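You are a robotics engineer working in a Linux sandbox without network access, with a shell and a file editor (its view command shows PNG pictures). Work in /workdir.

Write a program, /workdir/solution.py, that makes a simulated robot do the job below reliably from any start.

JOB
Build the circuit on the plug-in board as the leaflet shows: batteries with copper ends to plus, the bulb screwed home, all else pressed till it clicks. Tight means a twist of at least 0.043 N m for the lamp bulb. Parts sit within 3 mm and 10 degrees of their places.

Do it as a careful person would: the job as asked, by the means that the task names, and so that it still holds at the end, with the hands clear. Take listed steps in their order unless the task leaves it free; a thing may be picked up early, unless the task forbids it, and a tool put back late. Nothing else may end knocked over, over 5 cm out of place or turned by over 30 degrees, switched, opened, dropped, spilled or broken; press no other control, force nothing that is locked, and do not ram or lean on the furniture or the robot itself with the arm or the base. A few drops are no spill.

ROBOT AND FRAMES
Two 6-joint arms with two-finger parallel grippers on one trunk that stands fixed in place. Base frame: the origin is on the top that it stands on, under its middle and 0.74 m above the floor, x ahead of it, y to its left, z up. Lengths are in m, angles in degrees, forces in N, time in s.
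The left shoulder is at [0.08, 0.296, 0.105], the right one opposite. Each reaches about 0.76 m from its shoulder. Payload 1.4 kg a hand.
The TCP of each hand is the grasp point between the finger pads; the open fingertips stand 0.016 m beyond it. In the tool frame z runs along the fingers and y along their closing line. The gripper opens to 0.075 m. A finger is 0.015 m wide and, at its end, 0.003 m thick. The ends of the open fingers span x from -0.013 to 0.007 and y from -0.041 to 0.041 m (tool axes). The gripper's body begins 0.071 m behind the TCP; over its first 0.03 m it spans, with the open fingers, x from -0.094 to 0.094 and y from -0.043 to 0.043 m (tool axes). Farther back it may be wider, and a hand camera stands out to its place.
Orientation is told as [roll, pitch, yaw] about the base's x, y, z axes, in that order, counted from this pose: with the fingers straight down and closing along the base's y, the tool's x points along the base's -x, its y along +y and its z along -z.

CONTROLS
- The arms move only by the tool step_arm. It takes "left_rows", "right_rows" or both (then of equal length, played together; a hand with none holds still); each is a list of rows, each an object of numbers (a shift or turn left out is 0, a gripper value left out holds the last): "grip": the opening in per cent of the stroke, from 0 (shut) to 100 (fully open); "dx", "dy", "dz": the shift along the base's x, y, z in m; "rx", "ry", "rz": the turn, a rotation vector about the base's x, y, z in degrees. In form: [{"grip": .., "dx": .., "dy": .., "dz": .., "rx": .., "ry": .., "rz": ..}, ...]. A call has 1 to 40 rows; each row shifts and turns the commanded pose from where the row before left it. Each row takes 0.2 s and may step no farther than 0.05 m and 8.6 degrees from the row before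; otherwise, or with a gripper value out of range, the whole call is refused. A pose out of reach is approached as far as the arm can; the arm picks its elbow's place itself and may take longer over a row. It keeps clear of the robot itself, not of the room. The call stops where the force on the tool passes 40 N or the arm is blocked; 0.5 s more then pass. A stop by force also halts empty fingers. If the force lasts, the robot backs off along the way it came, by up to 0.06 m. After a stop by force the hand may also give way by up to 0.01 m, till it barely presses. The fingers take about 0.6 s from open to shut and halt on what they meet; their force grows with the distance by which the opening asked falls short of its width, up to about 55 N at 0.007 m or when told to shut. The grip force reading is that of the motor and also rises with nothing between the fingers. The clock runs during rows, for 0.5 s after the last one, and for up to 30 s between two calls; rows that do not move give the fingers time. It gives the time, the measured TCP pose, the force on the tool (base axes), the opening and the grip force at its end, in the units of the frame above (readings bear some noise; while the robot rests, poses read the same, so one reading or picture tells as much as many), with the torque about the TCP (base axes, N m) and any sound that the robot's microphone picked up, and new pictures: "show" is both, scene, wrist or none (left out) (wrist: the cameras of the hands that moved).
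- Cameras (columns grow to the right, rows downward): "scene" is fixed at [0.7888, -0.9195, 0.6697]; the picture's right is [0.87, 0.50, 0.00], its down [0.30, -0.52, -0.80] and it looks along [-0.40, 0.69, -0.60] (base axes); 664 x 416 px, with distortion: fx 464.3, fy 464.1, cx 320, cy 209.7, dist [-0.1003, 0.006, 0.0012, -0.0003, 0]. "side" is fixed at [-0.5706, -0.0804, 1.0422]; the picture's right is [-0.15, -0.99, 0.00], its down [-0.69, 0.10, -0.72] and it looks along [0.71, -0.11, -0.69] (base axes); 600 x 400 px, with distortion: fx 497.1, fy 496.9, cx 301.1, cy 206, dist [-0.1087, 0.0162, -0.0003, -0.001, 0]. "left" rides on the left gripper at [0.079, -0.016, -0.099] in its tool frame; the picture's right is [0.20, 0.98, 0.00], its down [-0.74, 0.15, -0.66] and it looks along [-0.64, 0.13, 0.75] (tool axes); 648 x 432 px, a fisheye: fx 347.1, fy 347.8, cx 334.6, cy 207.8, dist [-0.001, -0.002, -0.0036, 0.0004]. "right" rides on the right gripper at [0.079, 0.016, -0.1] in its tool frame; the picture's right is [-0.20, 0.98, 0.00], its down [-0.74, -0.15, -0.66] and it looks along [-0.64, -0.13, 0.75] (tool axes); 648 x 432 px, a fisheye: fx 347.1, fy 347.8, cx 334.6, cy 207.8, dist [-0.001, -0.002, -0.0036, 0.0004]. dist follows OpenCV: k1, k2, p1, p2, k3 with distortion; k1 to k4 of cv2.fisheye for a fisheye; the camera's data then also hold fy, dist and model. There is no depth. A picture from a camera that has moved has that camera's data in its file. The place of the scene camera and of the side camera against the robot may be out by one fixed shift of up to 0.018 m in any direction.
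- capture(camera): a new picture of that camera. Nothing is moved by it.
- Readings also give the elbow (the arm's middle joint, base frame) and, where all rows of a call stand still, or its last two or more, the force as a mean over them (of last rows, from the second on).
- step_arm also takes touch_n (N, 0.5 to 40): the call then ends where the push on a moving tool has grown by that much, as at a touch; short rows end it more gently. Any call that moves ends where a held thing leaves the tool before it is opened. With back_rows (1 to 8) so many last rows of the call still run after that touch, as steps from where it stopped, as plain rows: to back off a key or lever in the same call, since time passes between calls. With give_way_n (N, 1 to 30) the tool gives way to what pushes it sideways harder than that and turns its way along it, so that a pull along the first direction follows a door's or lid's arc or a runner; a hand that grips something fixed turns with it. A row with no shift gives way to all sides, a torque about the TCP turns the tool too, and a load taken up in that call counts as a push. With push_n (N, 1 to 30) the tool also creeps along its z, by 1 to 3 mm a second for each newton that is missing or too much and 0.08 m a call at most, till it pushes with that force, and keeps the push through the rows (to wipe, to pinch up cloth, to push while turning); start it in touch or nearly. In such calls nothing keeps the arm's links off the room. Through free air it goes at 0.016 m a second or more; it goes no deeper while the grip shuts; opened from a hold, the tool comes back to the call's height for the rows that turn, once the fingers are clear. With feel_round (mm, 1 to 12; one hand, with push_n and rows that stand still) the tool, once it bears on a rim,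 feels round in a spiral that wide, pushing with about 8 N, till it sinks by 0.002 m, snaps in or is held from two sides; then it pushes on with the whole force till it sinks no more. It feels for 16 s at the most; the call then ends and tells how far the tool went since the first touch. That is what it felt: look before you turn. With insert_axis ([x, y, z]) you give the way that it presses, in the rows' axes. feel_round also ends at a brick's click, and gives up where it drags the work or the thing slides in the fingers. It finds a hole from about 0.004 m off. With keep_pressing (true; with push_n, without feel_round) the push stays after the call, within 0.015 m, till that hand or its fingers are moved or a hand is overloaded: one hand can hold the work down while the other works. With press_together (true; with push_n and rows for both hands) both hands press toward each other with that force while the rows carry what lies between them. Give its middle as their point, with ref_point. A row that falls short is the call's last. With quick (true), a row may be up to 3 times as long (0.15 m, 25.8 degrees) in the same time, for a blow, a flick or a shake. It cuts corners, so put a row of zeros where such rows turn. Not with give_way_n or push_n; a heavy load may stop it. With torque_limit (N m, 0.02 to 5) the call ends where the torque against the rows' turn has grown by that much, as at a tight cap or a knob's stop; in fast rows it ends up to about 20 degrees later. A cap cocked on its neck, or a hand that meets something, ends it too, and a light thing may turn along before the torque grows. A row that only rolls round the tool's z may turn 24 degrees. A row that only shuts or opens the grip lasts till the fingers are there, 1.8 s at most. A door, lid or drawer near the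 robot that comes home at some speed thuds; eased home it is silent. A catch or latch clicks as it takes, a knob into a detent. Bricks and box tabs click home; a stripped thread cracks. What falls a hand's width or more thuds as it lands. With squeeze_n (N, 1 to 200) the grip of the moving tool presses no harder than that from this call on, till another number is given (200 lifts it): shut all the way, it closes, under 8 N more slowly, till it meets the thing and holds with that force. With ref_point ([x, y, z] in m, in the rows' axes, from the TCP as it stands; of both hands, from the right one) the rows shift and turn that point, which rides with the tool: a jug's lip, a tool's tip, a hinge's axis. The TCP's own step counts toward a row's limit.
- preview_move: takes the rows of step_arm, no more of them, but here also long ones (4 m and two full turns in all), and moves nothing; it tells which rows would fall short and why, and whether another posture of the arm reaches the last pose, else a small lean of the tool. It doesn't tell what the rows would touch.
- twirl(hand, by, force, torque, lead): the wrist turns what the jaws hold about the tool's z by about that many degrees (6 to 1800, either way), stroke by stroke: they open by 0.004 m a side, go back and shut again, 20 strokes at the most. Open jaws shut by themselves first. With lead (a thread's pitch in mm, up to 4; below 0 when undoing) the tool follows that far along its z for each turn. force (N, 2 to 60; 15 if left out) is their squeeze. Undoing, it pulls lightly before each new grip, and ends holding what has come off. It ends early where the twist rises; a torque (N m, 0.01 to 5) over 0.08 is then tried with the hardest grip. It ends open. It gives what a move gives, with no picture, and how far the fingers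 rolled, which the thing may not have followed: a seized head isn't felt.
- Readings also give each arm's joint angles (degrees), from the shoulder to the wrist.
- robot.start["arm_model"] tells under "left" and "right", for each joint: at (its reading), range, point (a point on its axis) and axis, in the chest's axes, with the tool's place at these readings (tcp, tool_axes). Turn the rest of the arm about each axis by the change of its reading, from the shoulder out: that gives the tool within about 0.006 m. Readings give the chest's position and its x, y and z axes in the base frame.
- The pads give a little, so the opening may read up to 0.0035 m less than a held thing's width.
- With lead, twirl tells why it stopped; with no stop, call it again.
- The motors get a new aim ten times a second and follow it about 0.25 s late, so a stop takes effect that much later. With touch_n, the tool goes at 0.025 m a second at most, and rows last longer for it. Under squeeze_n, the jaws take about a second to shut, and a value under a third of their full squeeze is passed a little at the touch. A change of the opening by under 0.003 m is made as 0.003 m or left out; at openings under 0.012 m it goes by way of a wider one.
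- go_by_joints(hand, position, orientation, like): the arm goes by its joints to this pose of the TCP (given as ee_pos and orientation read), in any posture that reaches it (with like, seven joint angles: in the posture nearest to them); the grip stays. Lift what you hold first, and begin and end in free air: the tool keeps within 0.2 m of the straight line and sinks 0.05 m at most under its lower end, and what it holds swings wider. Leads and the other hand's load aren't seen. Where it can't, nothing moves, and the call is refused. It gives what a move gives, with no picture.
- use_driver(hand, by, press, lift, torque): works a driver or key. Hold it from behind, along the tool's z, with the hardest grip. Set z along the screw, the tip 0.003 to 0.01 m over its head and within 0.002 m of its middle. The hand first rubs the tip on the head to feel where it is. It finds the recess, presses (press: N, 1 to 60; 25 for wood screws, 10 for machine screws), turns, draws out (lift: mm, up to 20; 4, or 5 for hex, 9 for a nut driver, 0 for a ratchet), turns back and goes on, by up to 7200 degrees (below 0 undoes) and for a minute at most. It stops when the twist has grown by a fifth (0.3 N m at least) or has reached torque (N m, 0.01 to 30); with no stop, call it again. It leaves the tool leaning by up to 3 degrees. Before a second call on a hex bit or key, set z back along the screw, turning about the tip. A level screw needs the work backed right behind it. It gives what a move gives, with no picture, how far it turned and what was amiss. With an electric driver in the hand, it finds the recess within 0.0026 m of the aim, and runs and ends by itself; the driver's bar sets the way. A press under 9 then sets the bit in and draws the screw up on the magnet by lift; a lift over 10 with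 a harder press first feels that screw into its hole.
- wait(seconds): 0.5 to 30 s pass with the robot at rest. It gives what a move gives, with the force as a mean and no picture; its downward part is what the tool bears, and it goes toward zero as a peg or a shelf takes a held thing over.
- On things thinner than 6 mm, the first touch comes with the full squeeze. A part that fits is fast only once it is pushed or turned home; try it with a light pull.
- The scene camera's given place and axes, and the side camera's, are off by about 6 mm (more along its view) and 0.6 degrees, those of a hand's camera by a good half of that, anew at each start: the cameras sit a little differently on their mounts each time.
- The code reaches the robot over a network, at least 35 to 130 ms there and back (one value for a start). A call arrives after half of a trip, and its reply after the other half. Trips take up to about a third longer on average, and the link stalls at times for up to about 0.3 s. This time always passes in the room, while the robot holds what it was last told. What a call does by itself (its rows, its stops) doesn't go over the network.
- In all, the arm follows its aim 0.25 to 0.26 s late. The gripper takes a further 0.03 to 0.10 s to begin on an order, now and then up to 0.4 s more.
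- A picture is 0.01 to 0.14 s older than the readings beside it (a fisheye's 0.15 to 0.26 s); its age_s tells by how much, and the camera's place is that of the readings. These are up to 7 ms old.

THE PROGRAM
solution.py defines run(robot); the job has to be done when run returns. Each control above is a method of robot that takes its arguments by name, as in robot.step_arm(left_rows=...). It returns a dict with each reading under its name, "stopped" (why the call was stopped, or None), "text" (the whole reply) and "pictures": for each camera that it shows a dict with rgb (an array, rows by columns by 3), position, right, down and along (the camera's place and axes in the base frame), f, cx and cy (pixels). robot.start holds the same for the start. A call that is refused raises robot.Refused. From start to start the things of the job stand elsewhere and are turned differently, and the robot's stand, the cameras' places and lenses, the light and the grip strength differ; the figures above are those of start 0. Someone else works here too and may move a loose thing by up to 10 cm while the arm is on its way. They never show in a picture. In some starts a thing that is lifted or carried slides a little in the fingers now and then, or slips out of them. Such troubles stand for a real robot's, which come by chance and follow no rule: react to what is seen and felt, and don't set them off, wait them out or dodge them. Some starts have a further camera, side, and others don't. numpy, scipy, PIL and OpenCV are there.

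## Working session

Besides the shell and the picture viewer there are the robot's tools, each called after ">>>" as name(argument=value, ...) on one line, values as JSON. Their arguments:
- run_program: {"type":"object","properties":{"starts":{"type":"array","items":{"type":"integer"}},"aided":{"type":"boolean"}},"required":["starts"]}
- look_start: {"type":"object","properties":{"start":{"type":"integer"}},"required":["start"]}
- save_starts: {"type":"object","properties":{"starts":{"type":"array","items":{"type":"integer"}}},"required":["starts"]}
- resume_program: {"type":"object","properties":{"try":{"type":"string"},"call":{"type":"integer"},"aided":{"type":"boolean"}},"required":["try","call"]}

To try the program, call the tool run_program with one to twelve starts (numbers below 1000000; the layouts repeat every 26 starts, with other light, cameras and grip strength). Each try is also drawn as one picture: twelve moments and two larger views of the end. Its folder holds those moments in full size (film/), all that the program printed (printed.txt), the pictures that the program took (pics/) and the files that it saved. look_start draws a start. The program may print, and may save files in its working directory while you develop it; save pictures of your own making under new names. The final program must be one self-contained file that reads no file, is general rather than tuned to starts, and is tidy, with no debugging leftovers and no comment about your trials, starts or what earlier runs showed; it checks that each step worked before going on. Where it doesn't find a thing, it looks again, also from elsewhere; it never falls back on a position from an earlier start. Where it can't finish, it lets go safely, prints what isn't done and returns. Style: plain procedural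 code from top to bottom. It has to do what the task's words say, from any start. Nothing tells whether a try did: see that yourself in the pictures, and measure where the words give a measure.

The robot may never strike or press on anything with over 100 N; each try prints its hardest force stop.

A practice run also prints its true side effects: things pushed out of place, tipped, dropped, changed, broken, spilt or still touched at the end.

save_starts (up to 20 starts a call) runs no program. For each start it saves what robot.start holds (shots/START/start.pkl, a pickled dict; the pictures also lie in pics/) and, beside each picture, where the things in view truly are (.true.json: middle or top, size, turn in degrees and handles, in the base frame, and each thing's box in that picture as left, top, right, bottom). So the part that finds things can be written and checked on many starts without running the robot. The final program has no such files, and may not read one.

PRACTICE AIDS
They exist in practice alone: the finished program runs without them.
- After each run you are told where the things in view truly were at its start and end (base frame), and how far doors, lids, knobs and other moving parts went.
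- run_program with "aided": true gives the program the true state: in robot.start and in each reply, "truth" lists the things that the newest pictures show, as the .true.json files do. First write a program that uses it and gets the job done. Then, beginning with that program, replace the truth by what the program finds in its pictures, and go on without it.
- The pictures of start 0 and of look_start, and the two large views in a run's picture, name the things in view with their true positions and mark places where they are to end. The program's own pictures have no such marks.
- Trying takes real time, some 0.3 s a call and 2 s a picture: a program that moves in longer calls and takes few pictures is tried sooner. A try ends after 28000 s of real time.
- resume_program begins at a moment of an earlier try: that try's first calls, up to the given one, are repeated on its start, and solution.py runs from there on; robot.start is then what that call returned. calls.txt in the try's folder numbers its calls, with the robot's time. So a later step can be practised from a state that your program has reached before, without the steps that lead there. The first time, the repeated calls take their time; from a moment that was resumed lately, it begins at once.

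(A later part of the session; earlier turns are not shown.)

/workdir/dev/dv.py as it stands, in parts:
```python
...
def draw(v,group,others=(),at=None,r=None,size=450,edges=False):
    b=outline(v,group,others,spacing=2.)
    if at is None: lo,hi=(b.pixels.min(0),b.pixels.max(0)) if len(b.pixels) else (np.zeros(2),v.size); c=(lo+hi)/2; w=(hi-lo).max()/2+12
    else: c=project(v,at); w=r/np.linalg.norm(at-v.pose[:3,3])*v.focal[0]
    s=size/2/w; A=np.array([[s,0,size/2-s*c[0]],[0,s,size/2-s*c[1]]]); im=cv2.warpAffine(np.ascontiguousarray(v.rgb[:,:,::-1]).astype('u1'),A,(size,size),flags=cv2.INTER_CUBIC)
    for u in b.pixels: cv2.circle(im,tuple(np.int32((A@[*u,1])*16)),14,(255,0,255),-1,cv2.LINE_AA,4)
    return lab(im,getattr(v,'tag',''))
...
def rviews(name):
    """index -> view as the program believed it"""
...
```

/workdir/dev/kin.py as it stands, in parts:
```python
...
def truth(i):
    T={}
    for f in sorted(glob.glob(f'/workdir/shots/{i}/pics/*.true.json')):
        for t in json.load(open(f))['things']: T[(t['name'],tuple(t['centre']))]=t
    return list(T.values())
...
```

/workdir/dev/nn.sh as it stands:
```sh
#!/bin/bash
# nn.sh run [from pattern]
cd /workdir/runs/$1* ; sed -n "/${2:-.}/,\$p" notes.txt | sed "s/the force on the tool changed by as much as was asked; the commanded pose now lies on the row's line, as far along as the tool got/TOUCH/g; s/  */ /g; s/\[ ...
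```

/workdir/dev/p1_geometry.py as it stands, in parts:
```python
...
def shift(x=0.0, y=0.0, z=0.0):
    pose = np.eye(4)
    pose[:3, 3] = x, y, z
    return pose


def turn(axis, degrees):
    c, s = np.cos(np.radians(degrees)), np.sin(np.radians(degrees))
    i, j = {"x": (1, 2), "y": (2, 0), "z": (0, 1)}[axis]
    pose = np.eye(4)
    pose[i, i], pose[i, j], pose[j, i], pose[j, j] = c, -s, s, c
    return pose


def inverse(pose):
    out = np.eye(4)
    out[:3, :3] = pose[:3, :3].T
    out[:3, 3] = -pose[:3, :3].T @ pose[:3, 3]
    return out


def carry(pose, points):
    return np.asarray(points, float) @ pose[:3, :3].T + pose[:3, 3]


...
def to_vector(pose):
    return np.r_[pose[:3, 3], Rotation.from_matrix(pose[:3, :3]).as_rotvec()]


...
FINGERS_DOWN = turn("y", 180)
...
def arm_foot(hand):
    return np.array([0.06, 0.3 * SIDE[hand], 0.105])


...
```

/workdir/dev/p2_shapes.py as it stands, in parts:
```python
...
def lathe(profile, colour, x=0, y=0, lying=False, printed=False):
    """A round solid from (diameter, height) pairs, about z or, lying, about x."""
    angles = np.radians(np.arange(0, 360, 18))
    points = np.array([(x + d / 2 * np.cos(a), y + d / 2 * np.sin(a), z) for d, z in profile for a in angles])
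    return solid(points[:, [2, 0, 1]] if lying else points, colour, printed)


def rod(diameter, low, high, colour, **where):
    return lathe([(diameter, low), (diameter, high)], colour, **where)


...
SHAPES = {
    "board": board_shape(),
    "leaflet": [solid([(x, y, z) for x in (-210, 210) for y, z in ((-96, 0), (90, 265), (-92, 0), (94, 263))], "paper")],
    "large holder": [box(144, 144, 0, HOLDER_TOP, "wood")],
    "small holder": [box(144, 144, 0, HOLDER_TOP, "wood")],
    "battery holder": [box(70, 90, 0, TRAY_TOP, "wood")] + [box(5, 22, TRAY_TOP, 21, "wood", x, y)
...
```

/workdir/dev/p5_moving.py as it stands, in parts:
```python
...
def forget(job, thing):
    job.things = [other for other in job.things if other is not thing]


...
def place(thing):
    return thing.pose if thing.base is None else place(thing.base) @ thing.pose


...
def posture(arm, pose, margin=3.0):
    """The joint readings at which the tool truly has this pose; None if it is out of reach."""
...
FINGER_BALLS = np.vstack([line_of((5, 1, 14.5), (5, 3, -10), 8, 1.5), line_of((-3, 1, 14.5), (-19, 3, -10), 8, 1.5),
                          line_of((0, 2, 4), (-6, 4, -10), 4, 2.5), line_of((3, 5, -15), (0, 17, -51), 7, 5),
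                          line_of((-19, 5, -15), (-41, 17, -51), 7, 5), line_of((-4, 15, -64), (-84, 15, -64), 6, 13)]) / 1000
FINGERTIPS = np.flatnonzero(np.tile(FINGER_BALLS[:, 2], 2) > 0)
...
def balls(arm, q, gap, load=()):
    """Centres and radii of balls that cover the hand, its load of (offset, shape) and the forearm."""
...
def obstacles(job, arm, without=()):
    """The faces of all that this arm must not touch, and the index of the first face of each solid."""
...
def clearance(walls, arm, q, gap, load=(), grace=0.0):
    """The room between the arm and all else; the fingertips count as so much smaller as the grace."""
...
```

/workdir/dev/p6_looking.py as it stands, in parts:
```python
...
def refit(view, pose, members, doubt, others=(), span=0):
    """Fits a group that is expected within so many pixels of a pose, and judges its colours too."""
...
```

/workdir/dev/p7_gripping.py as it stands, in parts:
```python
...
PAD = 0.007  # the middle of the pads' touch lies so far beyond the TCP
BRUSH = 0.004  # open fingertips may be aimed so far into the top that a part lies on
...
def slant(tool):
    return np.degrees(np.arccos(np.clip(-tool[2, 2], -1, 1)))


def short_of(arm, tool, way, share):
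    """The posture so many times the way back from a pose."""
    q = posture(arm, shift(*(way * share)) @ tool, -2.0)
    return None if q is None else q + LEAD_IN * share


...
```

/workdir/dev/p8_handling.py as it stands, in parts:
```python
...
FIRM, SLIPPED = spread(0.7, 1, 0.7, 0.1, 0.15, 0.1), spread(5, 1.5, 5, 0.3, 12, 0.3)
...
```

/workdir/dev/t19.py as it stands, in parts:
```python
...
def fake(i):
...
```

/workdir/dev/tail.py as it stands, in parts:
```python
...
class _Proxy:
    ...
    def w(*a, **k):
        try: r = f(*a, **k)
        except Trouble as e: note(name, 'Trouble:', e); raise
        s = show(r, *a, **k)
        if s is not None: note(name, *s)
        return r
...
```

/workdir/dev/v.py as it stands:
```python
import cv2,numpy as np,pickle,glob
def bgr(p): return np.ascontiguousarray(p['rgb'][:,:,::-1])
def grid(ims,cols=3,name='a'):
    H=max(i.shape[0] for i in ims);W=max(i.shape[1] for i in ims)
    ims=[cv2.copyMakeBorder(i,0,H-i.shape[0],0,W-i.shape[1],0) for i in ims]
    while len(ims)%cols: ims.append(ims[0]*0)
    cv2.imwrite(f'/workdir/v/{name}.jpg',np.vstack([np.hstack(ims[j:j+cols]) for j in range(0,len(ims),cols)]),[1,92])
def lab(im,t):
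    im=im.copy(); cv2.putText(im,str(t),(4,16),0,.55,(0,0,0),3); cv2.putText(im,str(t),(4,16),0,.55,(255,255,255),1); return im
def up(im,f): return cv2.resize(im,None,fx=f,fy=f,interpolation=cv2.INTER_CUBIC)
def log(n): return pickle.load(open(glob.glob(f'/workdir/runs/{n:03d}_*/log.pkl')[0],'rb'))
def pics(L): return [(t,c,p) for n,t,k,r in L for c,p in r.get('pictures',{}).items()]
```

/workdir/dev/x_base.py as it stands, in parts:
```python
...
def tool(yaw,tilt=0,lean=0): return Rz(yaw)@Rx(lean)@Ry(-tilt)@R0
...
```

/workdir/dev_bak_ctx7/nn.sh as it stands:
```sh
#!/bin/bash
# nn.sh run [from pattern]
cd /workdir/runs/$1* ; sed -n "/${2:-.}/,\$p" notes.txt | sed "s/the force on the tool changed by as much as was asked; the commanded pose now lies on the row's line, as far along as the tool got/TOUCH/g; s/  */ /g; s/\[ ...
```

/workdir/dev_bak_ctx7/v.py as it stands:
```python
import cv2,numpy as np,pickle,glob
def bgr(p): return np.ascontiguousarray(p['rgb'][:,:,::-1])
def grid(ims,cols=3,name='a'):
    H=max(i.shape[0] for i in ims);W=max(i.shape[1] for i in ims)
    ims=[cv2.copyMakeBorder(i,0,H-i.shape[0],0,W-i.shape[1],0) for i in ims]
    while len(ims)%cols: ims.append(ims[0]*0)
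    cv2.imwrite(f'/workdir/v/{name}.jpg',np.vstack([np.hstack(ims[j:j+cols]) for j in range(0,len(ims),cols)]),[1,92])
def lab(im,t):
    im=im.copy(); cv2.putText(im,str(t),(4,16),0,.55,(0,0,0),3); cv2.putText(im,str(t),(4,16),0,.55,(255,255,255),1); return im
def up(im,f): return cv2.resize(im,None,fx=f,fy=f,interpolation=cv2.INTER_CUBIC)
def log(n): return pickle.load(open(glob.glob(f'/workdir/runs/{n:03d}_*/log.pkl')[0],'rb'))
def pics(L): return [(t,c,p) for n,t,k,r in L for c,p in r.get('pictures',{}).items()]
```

View /workdir/v/a.jpg

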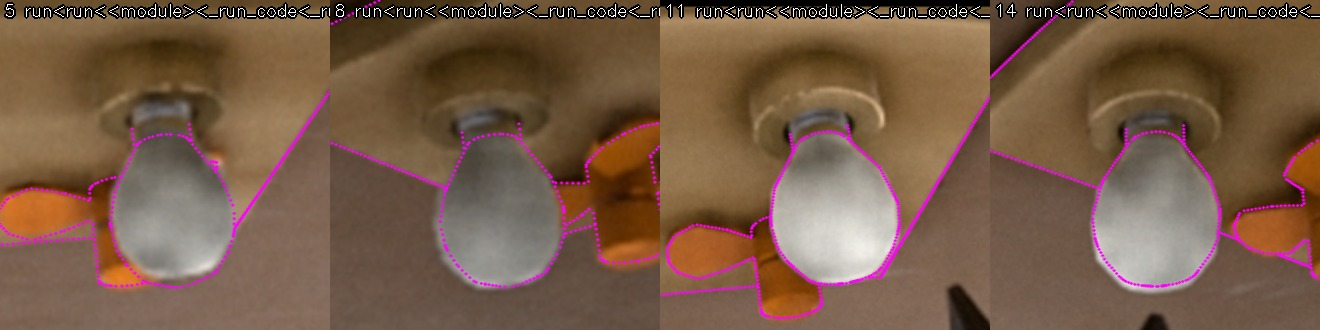

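```bash
cd /workdir/dev; ./nn.sh 020 "checkpoint step9" 170 | head -60; cat > t35.py <<'EOF'
from dv import *
for run in ('020_start0',):
    V=rviews(run)
    for i,v in V.items():
        if any(k=='bulb' and b=='tool' for k,T,b in v.before): print(run,v.tag)
EOF
python t35.py; ls ../runs
```

```text
256 t406 checkpoint step9
258 t410 follow bulb holder [1.04 0.01 0.58 0.34 -0.29 -0.53] 0.84 217 0.99 z -2.08
258 t410 learn bulb holder [244.08 129.8 -2.08] -39.54 share 0.84 217 col 0.99 [0. 0.84 1.21 0. 3.01 -5.1 ]
258 t410 plan_grip bulb slant 0.59 skew 0.0 cost 3.48 w 20.0 way [0.22 0.22 30. ]
261 t416 follow bulb holder [-0.46 -3.2 1.57 0.95 -0.78 0.19] 0.82 392 0.99 z 0.54
261 t416 refit_part bulb [0.26 -0.26 1.48 0.01 0. -0.01] 0.81 54 0.99
263 t418 follow bulb holder [0.45 0.04 1.4 0.17 -0.7 -0.1 ] 0.78 432 0.99 z 1.94
263 t418 refit_part bulb [0.87 -0.8 1.75 -0.01 0.01 0.06] 0.75 65 0.99
266 t422 take bulb gap 18.8 miss [0.25 0. 1.08 0. 0.1 -0. ]
269 t428 follow board [0.53 0.49 0.28 -0.03 -0.13 0.02] 0.78 1692 0.86 z 0.73
269 t428 refit_part bulb F [1.59 -0.25 0.94 -0. 0. -0. ] 0.37 60 0.95
269 t428 refit_part bulb S [-0.85 -0.32 0.79 -0.01 -5.6 0. ] 0.47 53 0.95
271 t430 follow board [0.57 -0.08 0.27 0.1 0.06 -0.05] 0.78 1771 0.86 z 1.01
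271 t430 refit_part bulb F [1.1 0.4 0.77 -0. 0. -0. ] 0.31 61 0.95
271 t430 refit_part bulb S [0.52 0.45 -1.44 -0.05 -5.4 0. ] 0.55 51 0.95
271 t430 insert Trouble: the bulb has slid in the fingers
271 t430 advance Trouble: the bulb has slid in the fingers
273 t436 follow board [-2.73 -1.42 1.07 -0.12 0.34 0.12] 0.74 1641 0.82 z 2.07
273 t436 refit_part bulb F [-0.09 -0.15 -0.19 -0. 0. -0. ] 0.74 34 0.96
273 t436 refit_part bulb S [1.32 0.26 -3.19 -0. -0.81 -0. ] 0.86 35 0.94
275 t437 follow board [-0.33 0.35 0.43 0.04 -0.05 -0.03] 0.74 1700 0.81 z 2.5
275 t437 refit_part bulb F [-0.08 -0.12 -0.14 -0. 0. -0. ] 0.61 33 0.94
275 t437 refit_part bulb S [1.5 0.35 -4.09 -0. -1.58 0. ] 0.94 34 0.91
275 t437 insert Trouble: the bulb has slid in the fingers
275 t437 advance Trouble: the bulb has slid in the fingers
277 t439 follow board [-1.29 0.51 0.23 -0.03 0. 0.25] 0.73 1638 0.84 z 2.73
277 t439 refit_part bulb F [0.04 0.03 0.02 -0. 0. 0. ] 0.81 36 0.94
277 t439 refit_part bulb S [0.32 0.11 0.29 -0. 0.91 -0. ] 0.86 35 0.94
279 t441 follow board [0.18 -0.31 -0.05 -0.01 -0.04 0.02] 0.74 1719 0.82 z 2.68
279 t441 refit_part bulb F [0.01 -0.02 0. 0. 0. 0. ] 0.86 36 0.92
279 t441 refit_part bulb S [0.79 0.14 -0.3 0. 1.3 -0. ] 0.94 35 0.9
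281 t444 move insert z 68.42 sl 52.02 n 2 F [0.3 -0.6 0.8] T [-0.01 0.06 0.01]
281 t444 insert bulb slant 52.02 [-0.52 -0.17 0.31 -0.04 -0.2 0.21] F [0.3 -0.6 0.8]
282 t445 move screw_home z 68.0 sl 52.3 n 1 F [0.8 -0.3 1. ] T [-0.05 0.05 0.06]
287 t458 move screw_home z 71.6 sl 0.7 n 6 F [1. 1.2 0.4] T [-0.02 0.03 -0.01]
288 t458 follow board [4.96 1.46 -1.7 0.37 -0.27 -0.37] 0.71 1670 0.83 z 0.96
288 t458 refit_part bulb [-0.05 0.1 4.89 -0. -0. 0. ] 0.12 114 0.91
290 t461 move screw_home z 71.87 sl 0.53 n 0 F [-0.5 0.3 0.7] T [0.01 0.02 0.03]
292 t463 move screw_home z 71.89 sl 0.31 n 0 F [1.2 0. 0.6] T [0. 0. -0.02]
293 t463 follow board [0.08 0.1 -0.2 -0.01 -0.04 -0.05] 0.7 1701 0.84 z 0.77
293 t463 refit_part bulb [-0.04 -0.03 3.63 0. -0. -0. ] 0.05 117 0.92
295 t474 move screw_home z 71.58 sl 0.27 n 35 F [0.7 -0.2 2.6] T [-0.02 0.04 0.03]
297 t482 move screw_home z 79.96 sl 0.29 n 33 F [1.9 0.8 0.6] T [0.02 0.03 -0.04]
298 t482 follow board [-0.13 0.06 0.35 0.04 0.13 -0.02] 0.73 1692 0.81 z 1.12
298 t482 refit_part bulb [-0.04 0.03 2.67 -0. -0. 0. ] 0.06 109 0.97
300 t493 move Trouble: the bulb slipped out
300 t493 screw_home Trouble: the bulb slipped out
300 t493 advance Trouble: the bulb slipped out
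300 t493 advance Trouble: no bulb can be gripped
300 t493 advance Trouble: no bulb can be gripped
300 t493 advance Trouble: no bulb can be gripped
300 t493 advance Trouble: no bulb can be gripped
300 t493 advance Trouble: no bulb can be gripped
300 t493 advance Trouble: no bulb can be gripped
300 t493 advance Trouble: no bulb can be gripped
300 t493 install Trouble: the bulb isn't home
300 t493 checkpoint fail
020_start0 269 sight<insert<advance<install
020_start0 271 sight<insert<advance<install
020_start0 273 sight<insert<advance<install
020_start0 275 sight<insert<advance<install
020_start0 277 sight<insert<advance<install
020_start0 279 sight<insert<advance<install
003_start14
004_start0
005_start0
006_start0
007_start0
008_start0
008_start13
008_start14
009_start0
009_start13
010_start0
011_start0
011_start13
012_start0
013_start0
014_start0
015_start0
016_start0
017_start0
018_start13
019_start13
020_start0
021_start0
022_start0
```

```bash
cd /workdir/dev; cat > t35.py <<'EOF'
from dv import *
def mk():
    return [lathe([(9.3,12),(18.1,20),(20.6,25.5),(19.8,29.4),(17.3,32),(12.6,35),(4,36.5)],'glass'),rod(9.7,0,12,'steel')]
SHAPES['bulb']=mk()
V=rviews('020_start0'); ims=[]
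T0=[T for k,T,b in V[269].before if k=='bulb'][0]; inh=inverse(V[269].tool)@T0
for i in (269,271,273,279):
    v=V[i]; T=v.tool@inh
    oth=[(t,SHAPES[k]) for k,t,b in v.after if k!='bulb']
    pad=v.tool@shift(z=PAD); off=inverse(pad)@T
    for d in (FIRM,SLIPPED):
        r=refit(v,pad,[(off,SHAPES['bulb'])],d,oth); print(i,to_vector(inverse(pad)@r.pose)*U,r.share,r.count,r.colour)
    ims.append(draw(v,[(T,SHAPES['bulb'])],oth,at=carry(T,(0,0,.016)),r=.028,size=330))
grid(ims,4)
EOF
python t35.py
```

```text
269 [ 1.2851 -0.3366  0.7435 -0.0004  0.0031  0.0004] 0.34328358208955223 67 0.9484098939929329
269 [ 2.2168 -0.3666  0.1041 -0.0082 -5.4339 -0.0023] 0.5 54 0.9429329794293297
271 [ 1.19   -0.5101  0.7032  0.0013 -0.0013  0.0005] 0.43283582089552236 67 0.9471830985915493
271 [ 2.333  -0.3138 -0.4623 -0.0287 -4.7114 -0.0004] 0.6226415094339622 53 0.9464166108506363
273 [ 0.8082 -0.241   0.6543 -0.0014 -0.0039  0.0003] 0.5074626865671642 67 0.933380581148122
273 [ 3.3864 -0.0497 -2.4233 -0.0248 -7.0517  0.0018] 0.6666666666666666 51 0.9403669724770642
279 [ 0.8761 -0.2466  0.6067 -0.0007 -0.0001  0.0006] 0.5151515151515151 66 0.92487597448618
279 [ 3.2361 -0.0989 -2.2562 -0.0131 -5.575   0.0001] 0.6153846153846154 52 0.9234863606121091
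```

View /workdir/v/a.jpg

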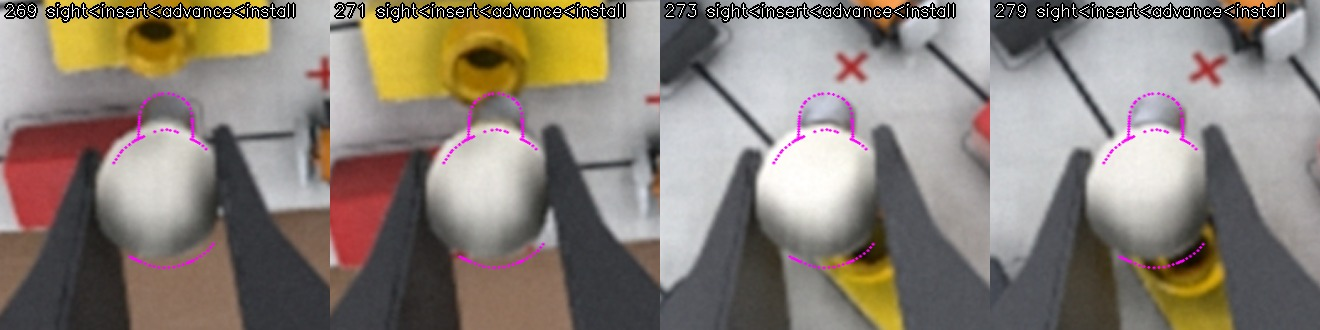

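```bash
cd /workdir/dev; cat t19.py; cat kin.py | head -30; cat > t36.py <<'EOF'
from dv import *
import kin
for i in range(26):
    tr=kin.truth(i); out=[]
    hand='left' if i in (13,16,22) else 'right'
    for t in tr:
        if t['name']=='battery':
            p=np.array(t['middle']); w=p[:2]-arm_foot(hand)[:2]; b=np.degrees(np.arctan2(w[1],w[0]))
            out.append('r %.3f rel %4.0f'%(np.hypot(*w),(t['turn']-b+90)%180-90))
    print(i,hand,out)
EOF
python t36.py 2>&1 | tail -28
```

```text
from t12 import *
class R: pass
def fake(i):
    r=R(); r.start=load(i); job=new_job(r); TP=true_poses(i); job.board=new_thing(job,'board',TP['board'])
    arm=job.arms['left' if TP['board'][1,3]>0 else 'right']
    for a in job.arms.values(): a.q=raised_posture(a); a.pose=tool_pose(a.hand,a.q)
    new_thing(job,'leaflet',TP['leaflet'] if 'leaflet' in TP else TP['board']@shift(0,.26))
    for k in SEATS:
        if SEATS[k]:
            h=new_thing(job,k,TP[k])
            for (o,_),(p,*_) in zip(stocked(k)[1:],SEATS[k]): new_thing(job,p,o,h)
    return job,arm
G=[('battery',-12,69,33.4),('battery',-74,69,33.4),('switch',68,69,22),('lamp',48,23,22),('link',-48,23,22),('link',48,-23,22),('motor',-48,-23,22),('buzzer',48,-69,22),('link',-48,-69,22),('bulb',48,23,48),('propeller',-48,-23,69)]
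if __name__=='__main__':
  for i in range(int(sys.argv[1]),26,2):
    job,arm=fake(i); s='%2d'%i; t0=time.time()
    for k,*g in G:
        g=job.board.pose@shift(*np.array(g)/1e3); goals=likenesses(k,g)
        o=[(b,p) for p in job.things if p.kind==k and not p.home and (b:=plan_grip(job,arm,p,goals))]
        if not o: s+=' %s NONE '%k[:3]; continue
        b,p=min(o,key=lambda x:x[0].cost); w=obstacles(job,arm,[p]); st=plan_setting(w,arm,b.tool,b.opening,goals,200)
        s+=' %s %2.0f/%2.0f%s'%(k[:3],slant(place(p)@b.skew@b.tool),slant(st.goal@b.tool),'L' if b.width>.04 else ' ')
        if k=='battery': s+='s%3.0f c%3.0f'%(heading(b.skew),b.cost)
        put(p,st.goal,job.board); p.home=True
    print(s,'%.0fs'%(time.time()-t0),flush=True)
import numpy as np, pickle, json, glob
from scipy.spatial.transform import Rotation as Rot
R0=np.diag([-1.,1,-1])
def rv(v): return Rot.from_rotvec(np.asarray(v,float)).as_matrix()
def load(i): return pickle.load(open(f'/workdir/shots/{i}/start.pkl','rb'))
def truth(i):
    T={}
    for f in sorted(glob.glob(f'/workdir/shots/{i}/pics/*.true.json')):
        for t in json.load(open(f))['things']: T[(t['name'],tuple(t['centre']))]=t
    return list(T.values())
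def fk(m,q,chest=(0,0,.105)):
    T=np.eye(4);T[:3,3]=chest; out=[]
    for a,p,q0,qq in zip(m['axis'],m['point'],m['at'],q):
        a=np.array(a);p=np.array(p)
        out.append((T[:3,:3]@p+T[:3,3],T[:3,:3]@a))
        if np.linalg.norm(a)<.5: continue
        R=rv(a/np.linalg.norm(a)*np.radians(qq-q0)); S=np.eye(4);S[:3,:3]=R;S[:3,3]=p-R@p
        T=T@S
    S=np.eye(4);S[:3,:3]=np.array(m['tool_axes']).T;S[:3,3]=m['tcp']
    return T@S,out
Traceback (most recent call last):
  File "/workdir/dev/t36.py", line 8, in <module>
    p=np.array(t['middle']); w=p[:2]-arm_foot(hand)[:2]; b=np.degrees(np.arctan2(w[1],w[0]))
               ~^^^^^^^^^^
KeyError: 'middle'
```

```bash
cd /workdir/dev; sed -i "s/t\['middle'\]/t['centre']/" t36.py; python - <<'EOF'
import kin
print([t for t in kin.truth(2) if t['name']=='battery'][0])
EOF
sed -i "s/t\['turn'\]/t.get('yaw',t.get('turn'))/" t36.py; python t36.py 2>&1 | tail -28
```

```text
{'name': 'battery', 'centre': [0.741, -0.447, 0.023], 'size': [0.048, 0.014, 0.014], 'yaw': -33.0, 'tilt': 9, 'foot_top_z': [0.015, 0.031], 'box': [348, 142, 357, 154]}
0 right ['r 0.595 rel  -44', 'r 0.627 rel  -47']
1 right ['r 0.681 rel  -15', 'r 0.693 rel  -19']
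2 right ['r 0.697 rel  -21', 'r 0.713 rel  -24']
3 right ['r 0.646 rel  -38', 'r 0.674 rel  -41']
4 right ['r 0.643 rel   -1', 'r 0.645 rel   -4']
5 right ['r 0.670 rel  -14', 'r 0.682 rel  -18']
6 right ['r 0.671 rel  -20', 'r 0.688 rel  -23']
7 right ['r 0.618 rel    1', 'r 0.619 rel   -3']
8 right ['r 0.551 rel  -29', 'r 0.574 rel  -33']
9 right ['r 0.664 rel  -29', 'r 0.687 rel  -32']
10 right ['r 0.655 rel  -63', 'r 0.695 rel  -64']
11 right ['r 0.687 rel  -44', 'r 0.719 rel  -47']
12 right ['r 0.623 rel  -36', 'r 0.650 rel  -39']
13 left ['r 0.406 rel  -62', 'r 0.446 rel  -65']
14 right ['r 0.444 rel  -49', 'r 0.479 rel  -52']
15 right ['r 0.620 rel  -34', 'r 0.647 rel  -38']
16 left ['r 0.334 rel  -70', 'r 0.376 rel  -72']
17 right ['r 0.673 rel  -13', 'r 0.685 rel  -17']
18 right ['r 0.690 rel  -75', 'r 0.733 rel  -76']
19 right ['r 0.445 rel   -6', 'r 0.452 rel  -11']
20 right ['r 0.690 rel  -33', 'r 0.714 rel  -36']
21 right ['r 0.602 rel  -23', 'r 0.621 rel  -27']
22 left ['r 0.391 rel  -16', 'r 0.406 rel  -22']
23 right ['r 0.569 rel  -33', 'r 0.595 rel  -37']
24 right ['r 0.673 rel   -4', 'r 0.678 rel   -8']
25 right ['r 0.638 rel  -45', 'r 0.670 rel  -48']
```

```bash
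cd /workdir/dev; cat > t37.py <<'EOF'
from t19 import *
for i in (2,24,1,17,20,11,18):
    job,arm=fake(i)
    bats=[p for p in job.things if p.kind=='battery']; far=max(bats,key=lambda p:np.linalg.norm(place(p)[:2,3]-arm_foot(arm.hand)[:2]))
    for b in bats:
        if b is not far: forget(job,b)
    w=obstacles(job,arm,[far]); res=[]
    for x in (0,-.005,.005,-.01,.01):
      for sk in (0,-7,7,-14,14,-21,21):
        best=None
        for roll in range(-60,61,5):
          for yaw in (0,180):
            for tilt in range(-75,76,3):
              T=place(far)@turn('z',sk)@shift(x)@turn('x',roll)@turn('z',yaw)@shift(z=.004)@turn('y',tilt)@FINGERS_DOWN@shift(z=-PAD)
              if slant(T)>70: continue
              q=posture(arm,T)
              if q is None: continue
              c=clearance(w,arm,q,.024,grace=BRUSH)
              if best is None or c>best[0]: best=(c,slant(T),roll,tilt,q)
        if best: res.append((x,sk,*best))
    print(i)
    for r in res:
        if r[1] in(0,) or r[0]==-.005: print('  x %3.0f sk %3d room %5.1f slant %2.0f roll %d tilt %d'%(r[0]*1e3,r[1],r[2]*1e3,r[3],r[4],r[5]),np.round(r[6]))
    if i==24: break
EOF
python t37.py
```

```text
2
  x   0 sk   0 room   2.0 slant 58 roll 25 tilt -54 [-10.  71.  33.  18.  95.  33.]
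  x  -5 sk   0 room   2.0 slant 58 roll 25 tilt -54 [-9. 68. 38. 16. 95. 33.]
  x  -5 sk  -7 room   0.8 slant 57 roll 45 tilt -39 [-15.  74.  29.  21.  77.  49.]
  x  -5 sk   7 room  -5.9 slant 70 roll 50 tilt -57 [-15.  64.  59. -12.  75.  49.]
  x  -5 sk -14 room  -0.3 slant 58 roll 25 tilt -54 [ -6.  71.  32.  21. 110.  43.]
  x  -5 sk  14 room -13.6 slant 70 roll 40 tilt -63 [-14.  63.  59. -11.  77.  39.]
  x  -5 sk -21 room   0.5 slant 59 roll 30 tilt -54 [ -5.  69.  38.  17. 114.  51.]
  x  -5 sk  21 room -19.0 slant 68 roll 25 tilt -66 [-13.  63.  57.  -8.  79.  23.]
  x   5 sk   0 room   3.1 slant 59 roll 30 tilt -54 [-11.  71.  35.  15.  92.  37.]
  x -10 sk   0 room   1.8 slant 58 roll 15 tilt -57 [ -7.  68.  38.  17. 104.  27.]
  x  10 sk   0 room   2.8 slant 59 roll 30 tilt -54 [-11.  74.  29.  18.  92.  37.]
24
  x   0 sk   0 room  -6.1 slant 51 roll 0 tilt -51 [-12.  67.  35.  27.  97.   6.]
  x  -5 sk   0 room  -7.2 slant 51 roll -5 tilt -51 [-11.  65.  38.  26. 101.   3.]
  x  -5 sk  -7 room   1.0 slant 48 roll 20 tilt -45 [-16.  68.  32.  32.  85.  22.]
  x  -5 sk   7 room -10.0 slant 55 roll 30 tilt -48 [-21.  70.  32.  28.  65.  18.]
  x  -5 sk -14 room   0.3 slant 48 roll 25 tilt -42 [-17.  68.  32.  33.  85.  30.]
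  x  -5 sk  14 room  -5.7 slant 52 roll -30 tilt -45 [ -7.  71.  29.  31. 111. -22.]
  x  -5 sk -21 room   0.8 slant 48 roll 30 tilt -39 [-17.  66.  36.  30.  85.  38.]
  x  -5 sk  21 room  -6.0 slant 64 roll -55 tilt -39 [ -2.  70.  41.  13. 128. -44.]
  x   5 sk   0 room  -7.2 slant 51 roll 5 tilt -51 [-13.  68.  32.  28.  93.   9.]
  x -10 sk   0 room  -7.8 slant 48 roll -5 tilt -48 [-11.  69.  29.  35. 101.   3.]
  x  10 sk   0 room  -8.6 slant 69 roll 60 tilt -45 [-26.  76.  34.   8.  48.  48.]
```

```bash
cd /workdir/dev; cat > t37.py <<'EOF'
from t19 import *
for i,(x,sk,roll,tilt) in ((2,(0,0,25,-55)),(2,(.005,0,30,-55)),(24,(0,0,0,-50)),(24,(-.005,-7,20,-45))):
    job,arm=fake(i)
    bats=[p for p in job.things if p.kind=='battery']; far=max(bats,key=lambda p:np.linalg.norm(place(p)[:2,3]-arm_foot(arm.hand)[:2]))
    for b in bats:
        if b is not far: forget(job,b)
    for yaw in (0,180):
      T=place(far)@turn('z',sk)@shift(x)@turn('x',roll)@turn('z',yaw)@shift(z=.004)@turn('y',tilt)@FINGERS_DOWN@shift(z=-PAD)
      q=posture(arm,T)
      if q is None: continue
      print(i,q,posture(arm,shift(z=.012)@T))
      for back in (-T[:3,2],T[:3,:3]@(T[2,:3]*(1,0,1))):
        way=back*.03/max(back[2],.5*np.linalg.norm(back))
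        for share in (0,.3,.7,1.4):
            p=short_of(arm,T,way,share)
            if p is None: print('   ',share,None); continue
            h,f,_=balls(arm,p,.024); h[FINGERTIPS,3]-=BRUSH; B=np.vstack([h,f]); o=[]
            for t in job.things:
                if t is far: continue
                pl=[s.planes@inverse(place(t)) for s in SHAPES[t.kind] if not s.printed]
                d=np.min([(B[:,:3]@a[:,:3].T+a[:,3]).max(1) for a in pl],0)-B[:,3]; o.append((round(d.min()*1e3,1),t.kind,int(d.argmin())))
            print('   ',share,sorted(o)[:2])
print(len(FINGER_BALLS))
EOF
python t37.py
```

```text
2 [-9.4772 69.5068 36.382  15.6253 96.0085 33.3232] [-9.4772 69.4051 33.8571 18.2519 96.0085 33.3232]
    0 [(np.float64(2.0), 'battery holder', 45), (np.float64(4.8), 'large holder', 92)]
    0.3 [(np.float64(-2.9), 'large holder', 92), (np.float64(4.6), 'battery holder', 40)]
    0.7 [(np.float64(-0.4), 'large holder', 92), (np.float64(9.2), 'link', 92)]
    1.4 [(np.float64(1.3), 'link', 92), (np.float64(20.8), 'large holder', 92)]
    0 [(np.float64(2.0), 'battery holder', 45), (np.float64(4.8), 'large holder', 92)]
    0.3 [(np.float64(2.2), 'large holder', 92), (np.float64(8.6), 'battery holder', 45)]
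    0.7 [(np.float64(-0.4), 'large holder', 92), (np.float64(16.1), 'battery holder', 40)]
    1.4 [(np.float64(17.7), 'link', 92), (np.float64(20.8), 'large holder', 92)]
2 [-10.646   69.3362  38.4261  12.0569  92.6543  36.6972] [-10.646   69.0195  36.3238  14.4759  92.6543  36.6972]
    0 [(np.float64(3.1), 'battery holder', 46), (np.float64(7.0), 'large holder', 92)]
    0.3 [(np.float64(-1.8), 'large holder', 92), (np.float64(6.2), 'battery holder', 41)]
    0.7 [(np.float64(-1.6), 'large holder', 92), (np.float64(7.4), 'link', 92)]
    1.4 [(np.float64(-0.0), 'link', 92), (np.float64(19.5), 'large holder', 92)]
    0 [(np.float64(3.1), 'battery holder', 46), (np.float64(7.0), 'large holder', 92)]
    0.3 [(np.float64(3.5), 'large holder', 92), (np.float64(7.2), 'battery holder', 45)]
    0.7 [(np.float64(-1.2), 'large holder', 92), (np.float64(15.3), 'battery holder', 40)]
    1.4 [(np.float64(15.5), 'link', 92), (np.float64(19.7), 'large holder', 92)]
24 [-12.1174  68.8929  30.3351  31.1127  96.7931   5.7366] None
    0 [(np.float64(-6.0), 'switch', 92), (np.float64(-3.6), 'large holder', 92)]
    0.3 [(np.float64(-8.3), 'switch', 92), (np.float64(5.4), 'large holder', 92)]
    0.7 [(np.float64(-5.5), 'switch', 92), (np.float64(16.2), 'link', 93)]
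    1.4 [(np.float64(10.1), 'switch', 92), (np.float64(29.1), 'lamp', 92)]
    0 [(np.float64(-6.0), 'switch', 92), (np.float64(-3.6), 'large holder', 92)]
    0.3 [(np.float64(-4.6), 'switch', 92), (np.float64(5.4), 'large holder', 92)]
    0.7 None
    1.4 None
24 [-16.2931  67.8614  32.2525  31.751   84.6443  22.455 ] None
    0 [(np.float64(1.0), 'switch', 92), (np.float64(1.9), 'large holder', 92)]
    0.3 [(np.float64(-1.0), 'switch', 92), (np.float64(4.5), 'battery holder', 40)]
    0.7 [(np.float64(-0.9), 'switch', 92), (np.float64(16.4), 'battery holder', 40)]
    1.4 [(np.float64(15.6), 'switch', 92), (np.float64(29.1), 'lamp', 92)]
    0 [(np.float64(1.0), 'switch', 92), (np.float64(1.9), 'large holder', 92)]
    0.3 [(np.float64(0.5), 'switch', 92), (np.float64(8.4), 'battery holder', 41)]
    0.7 [(np.float64(3.8), 'switch', 92), (np.float64(16.4), 'battery holder', 40)]
    1.4 None
40
```

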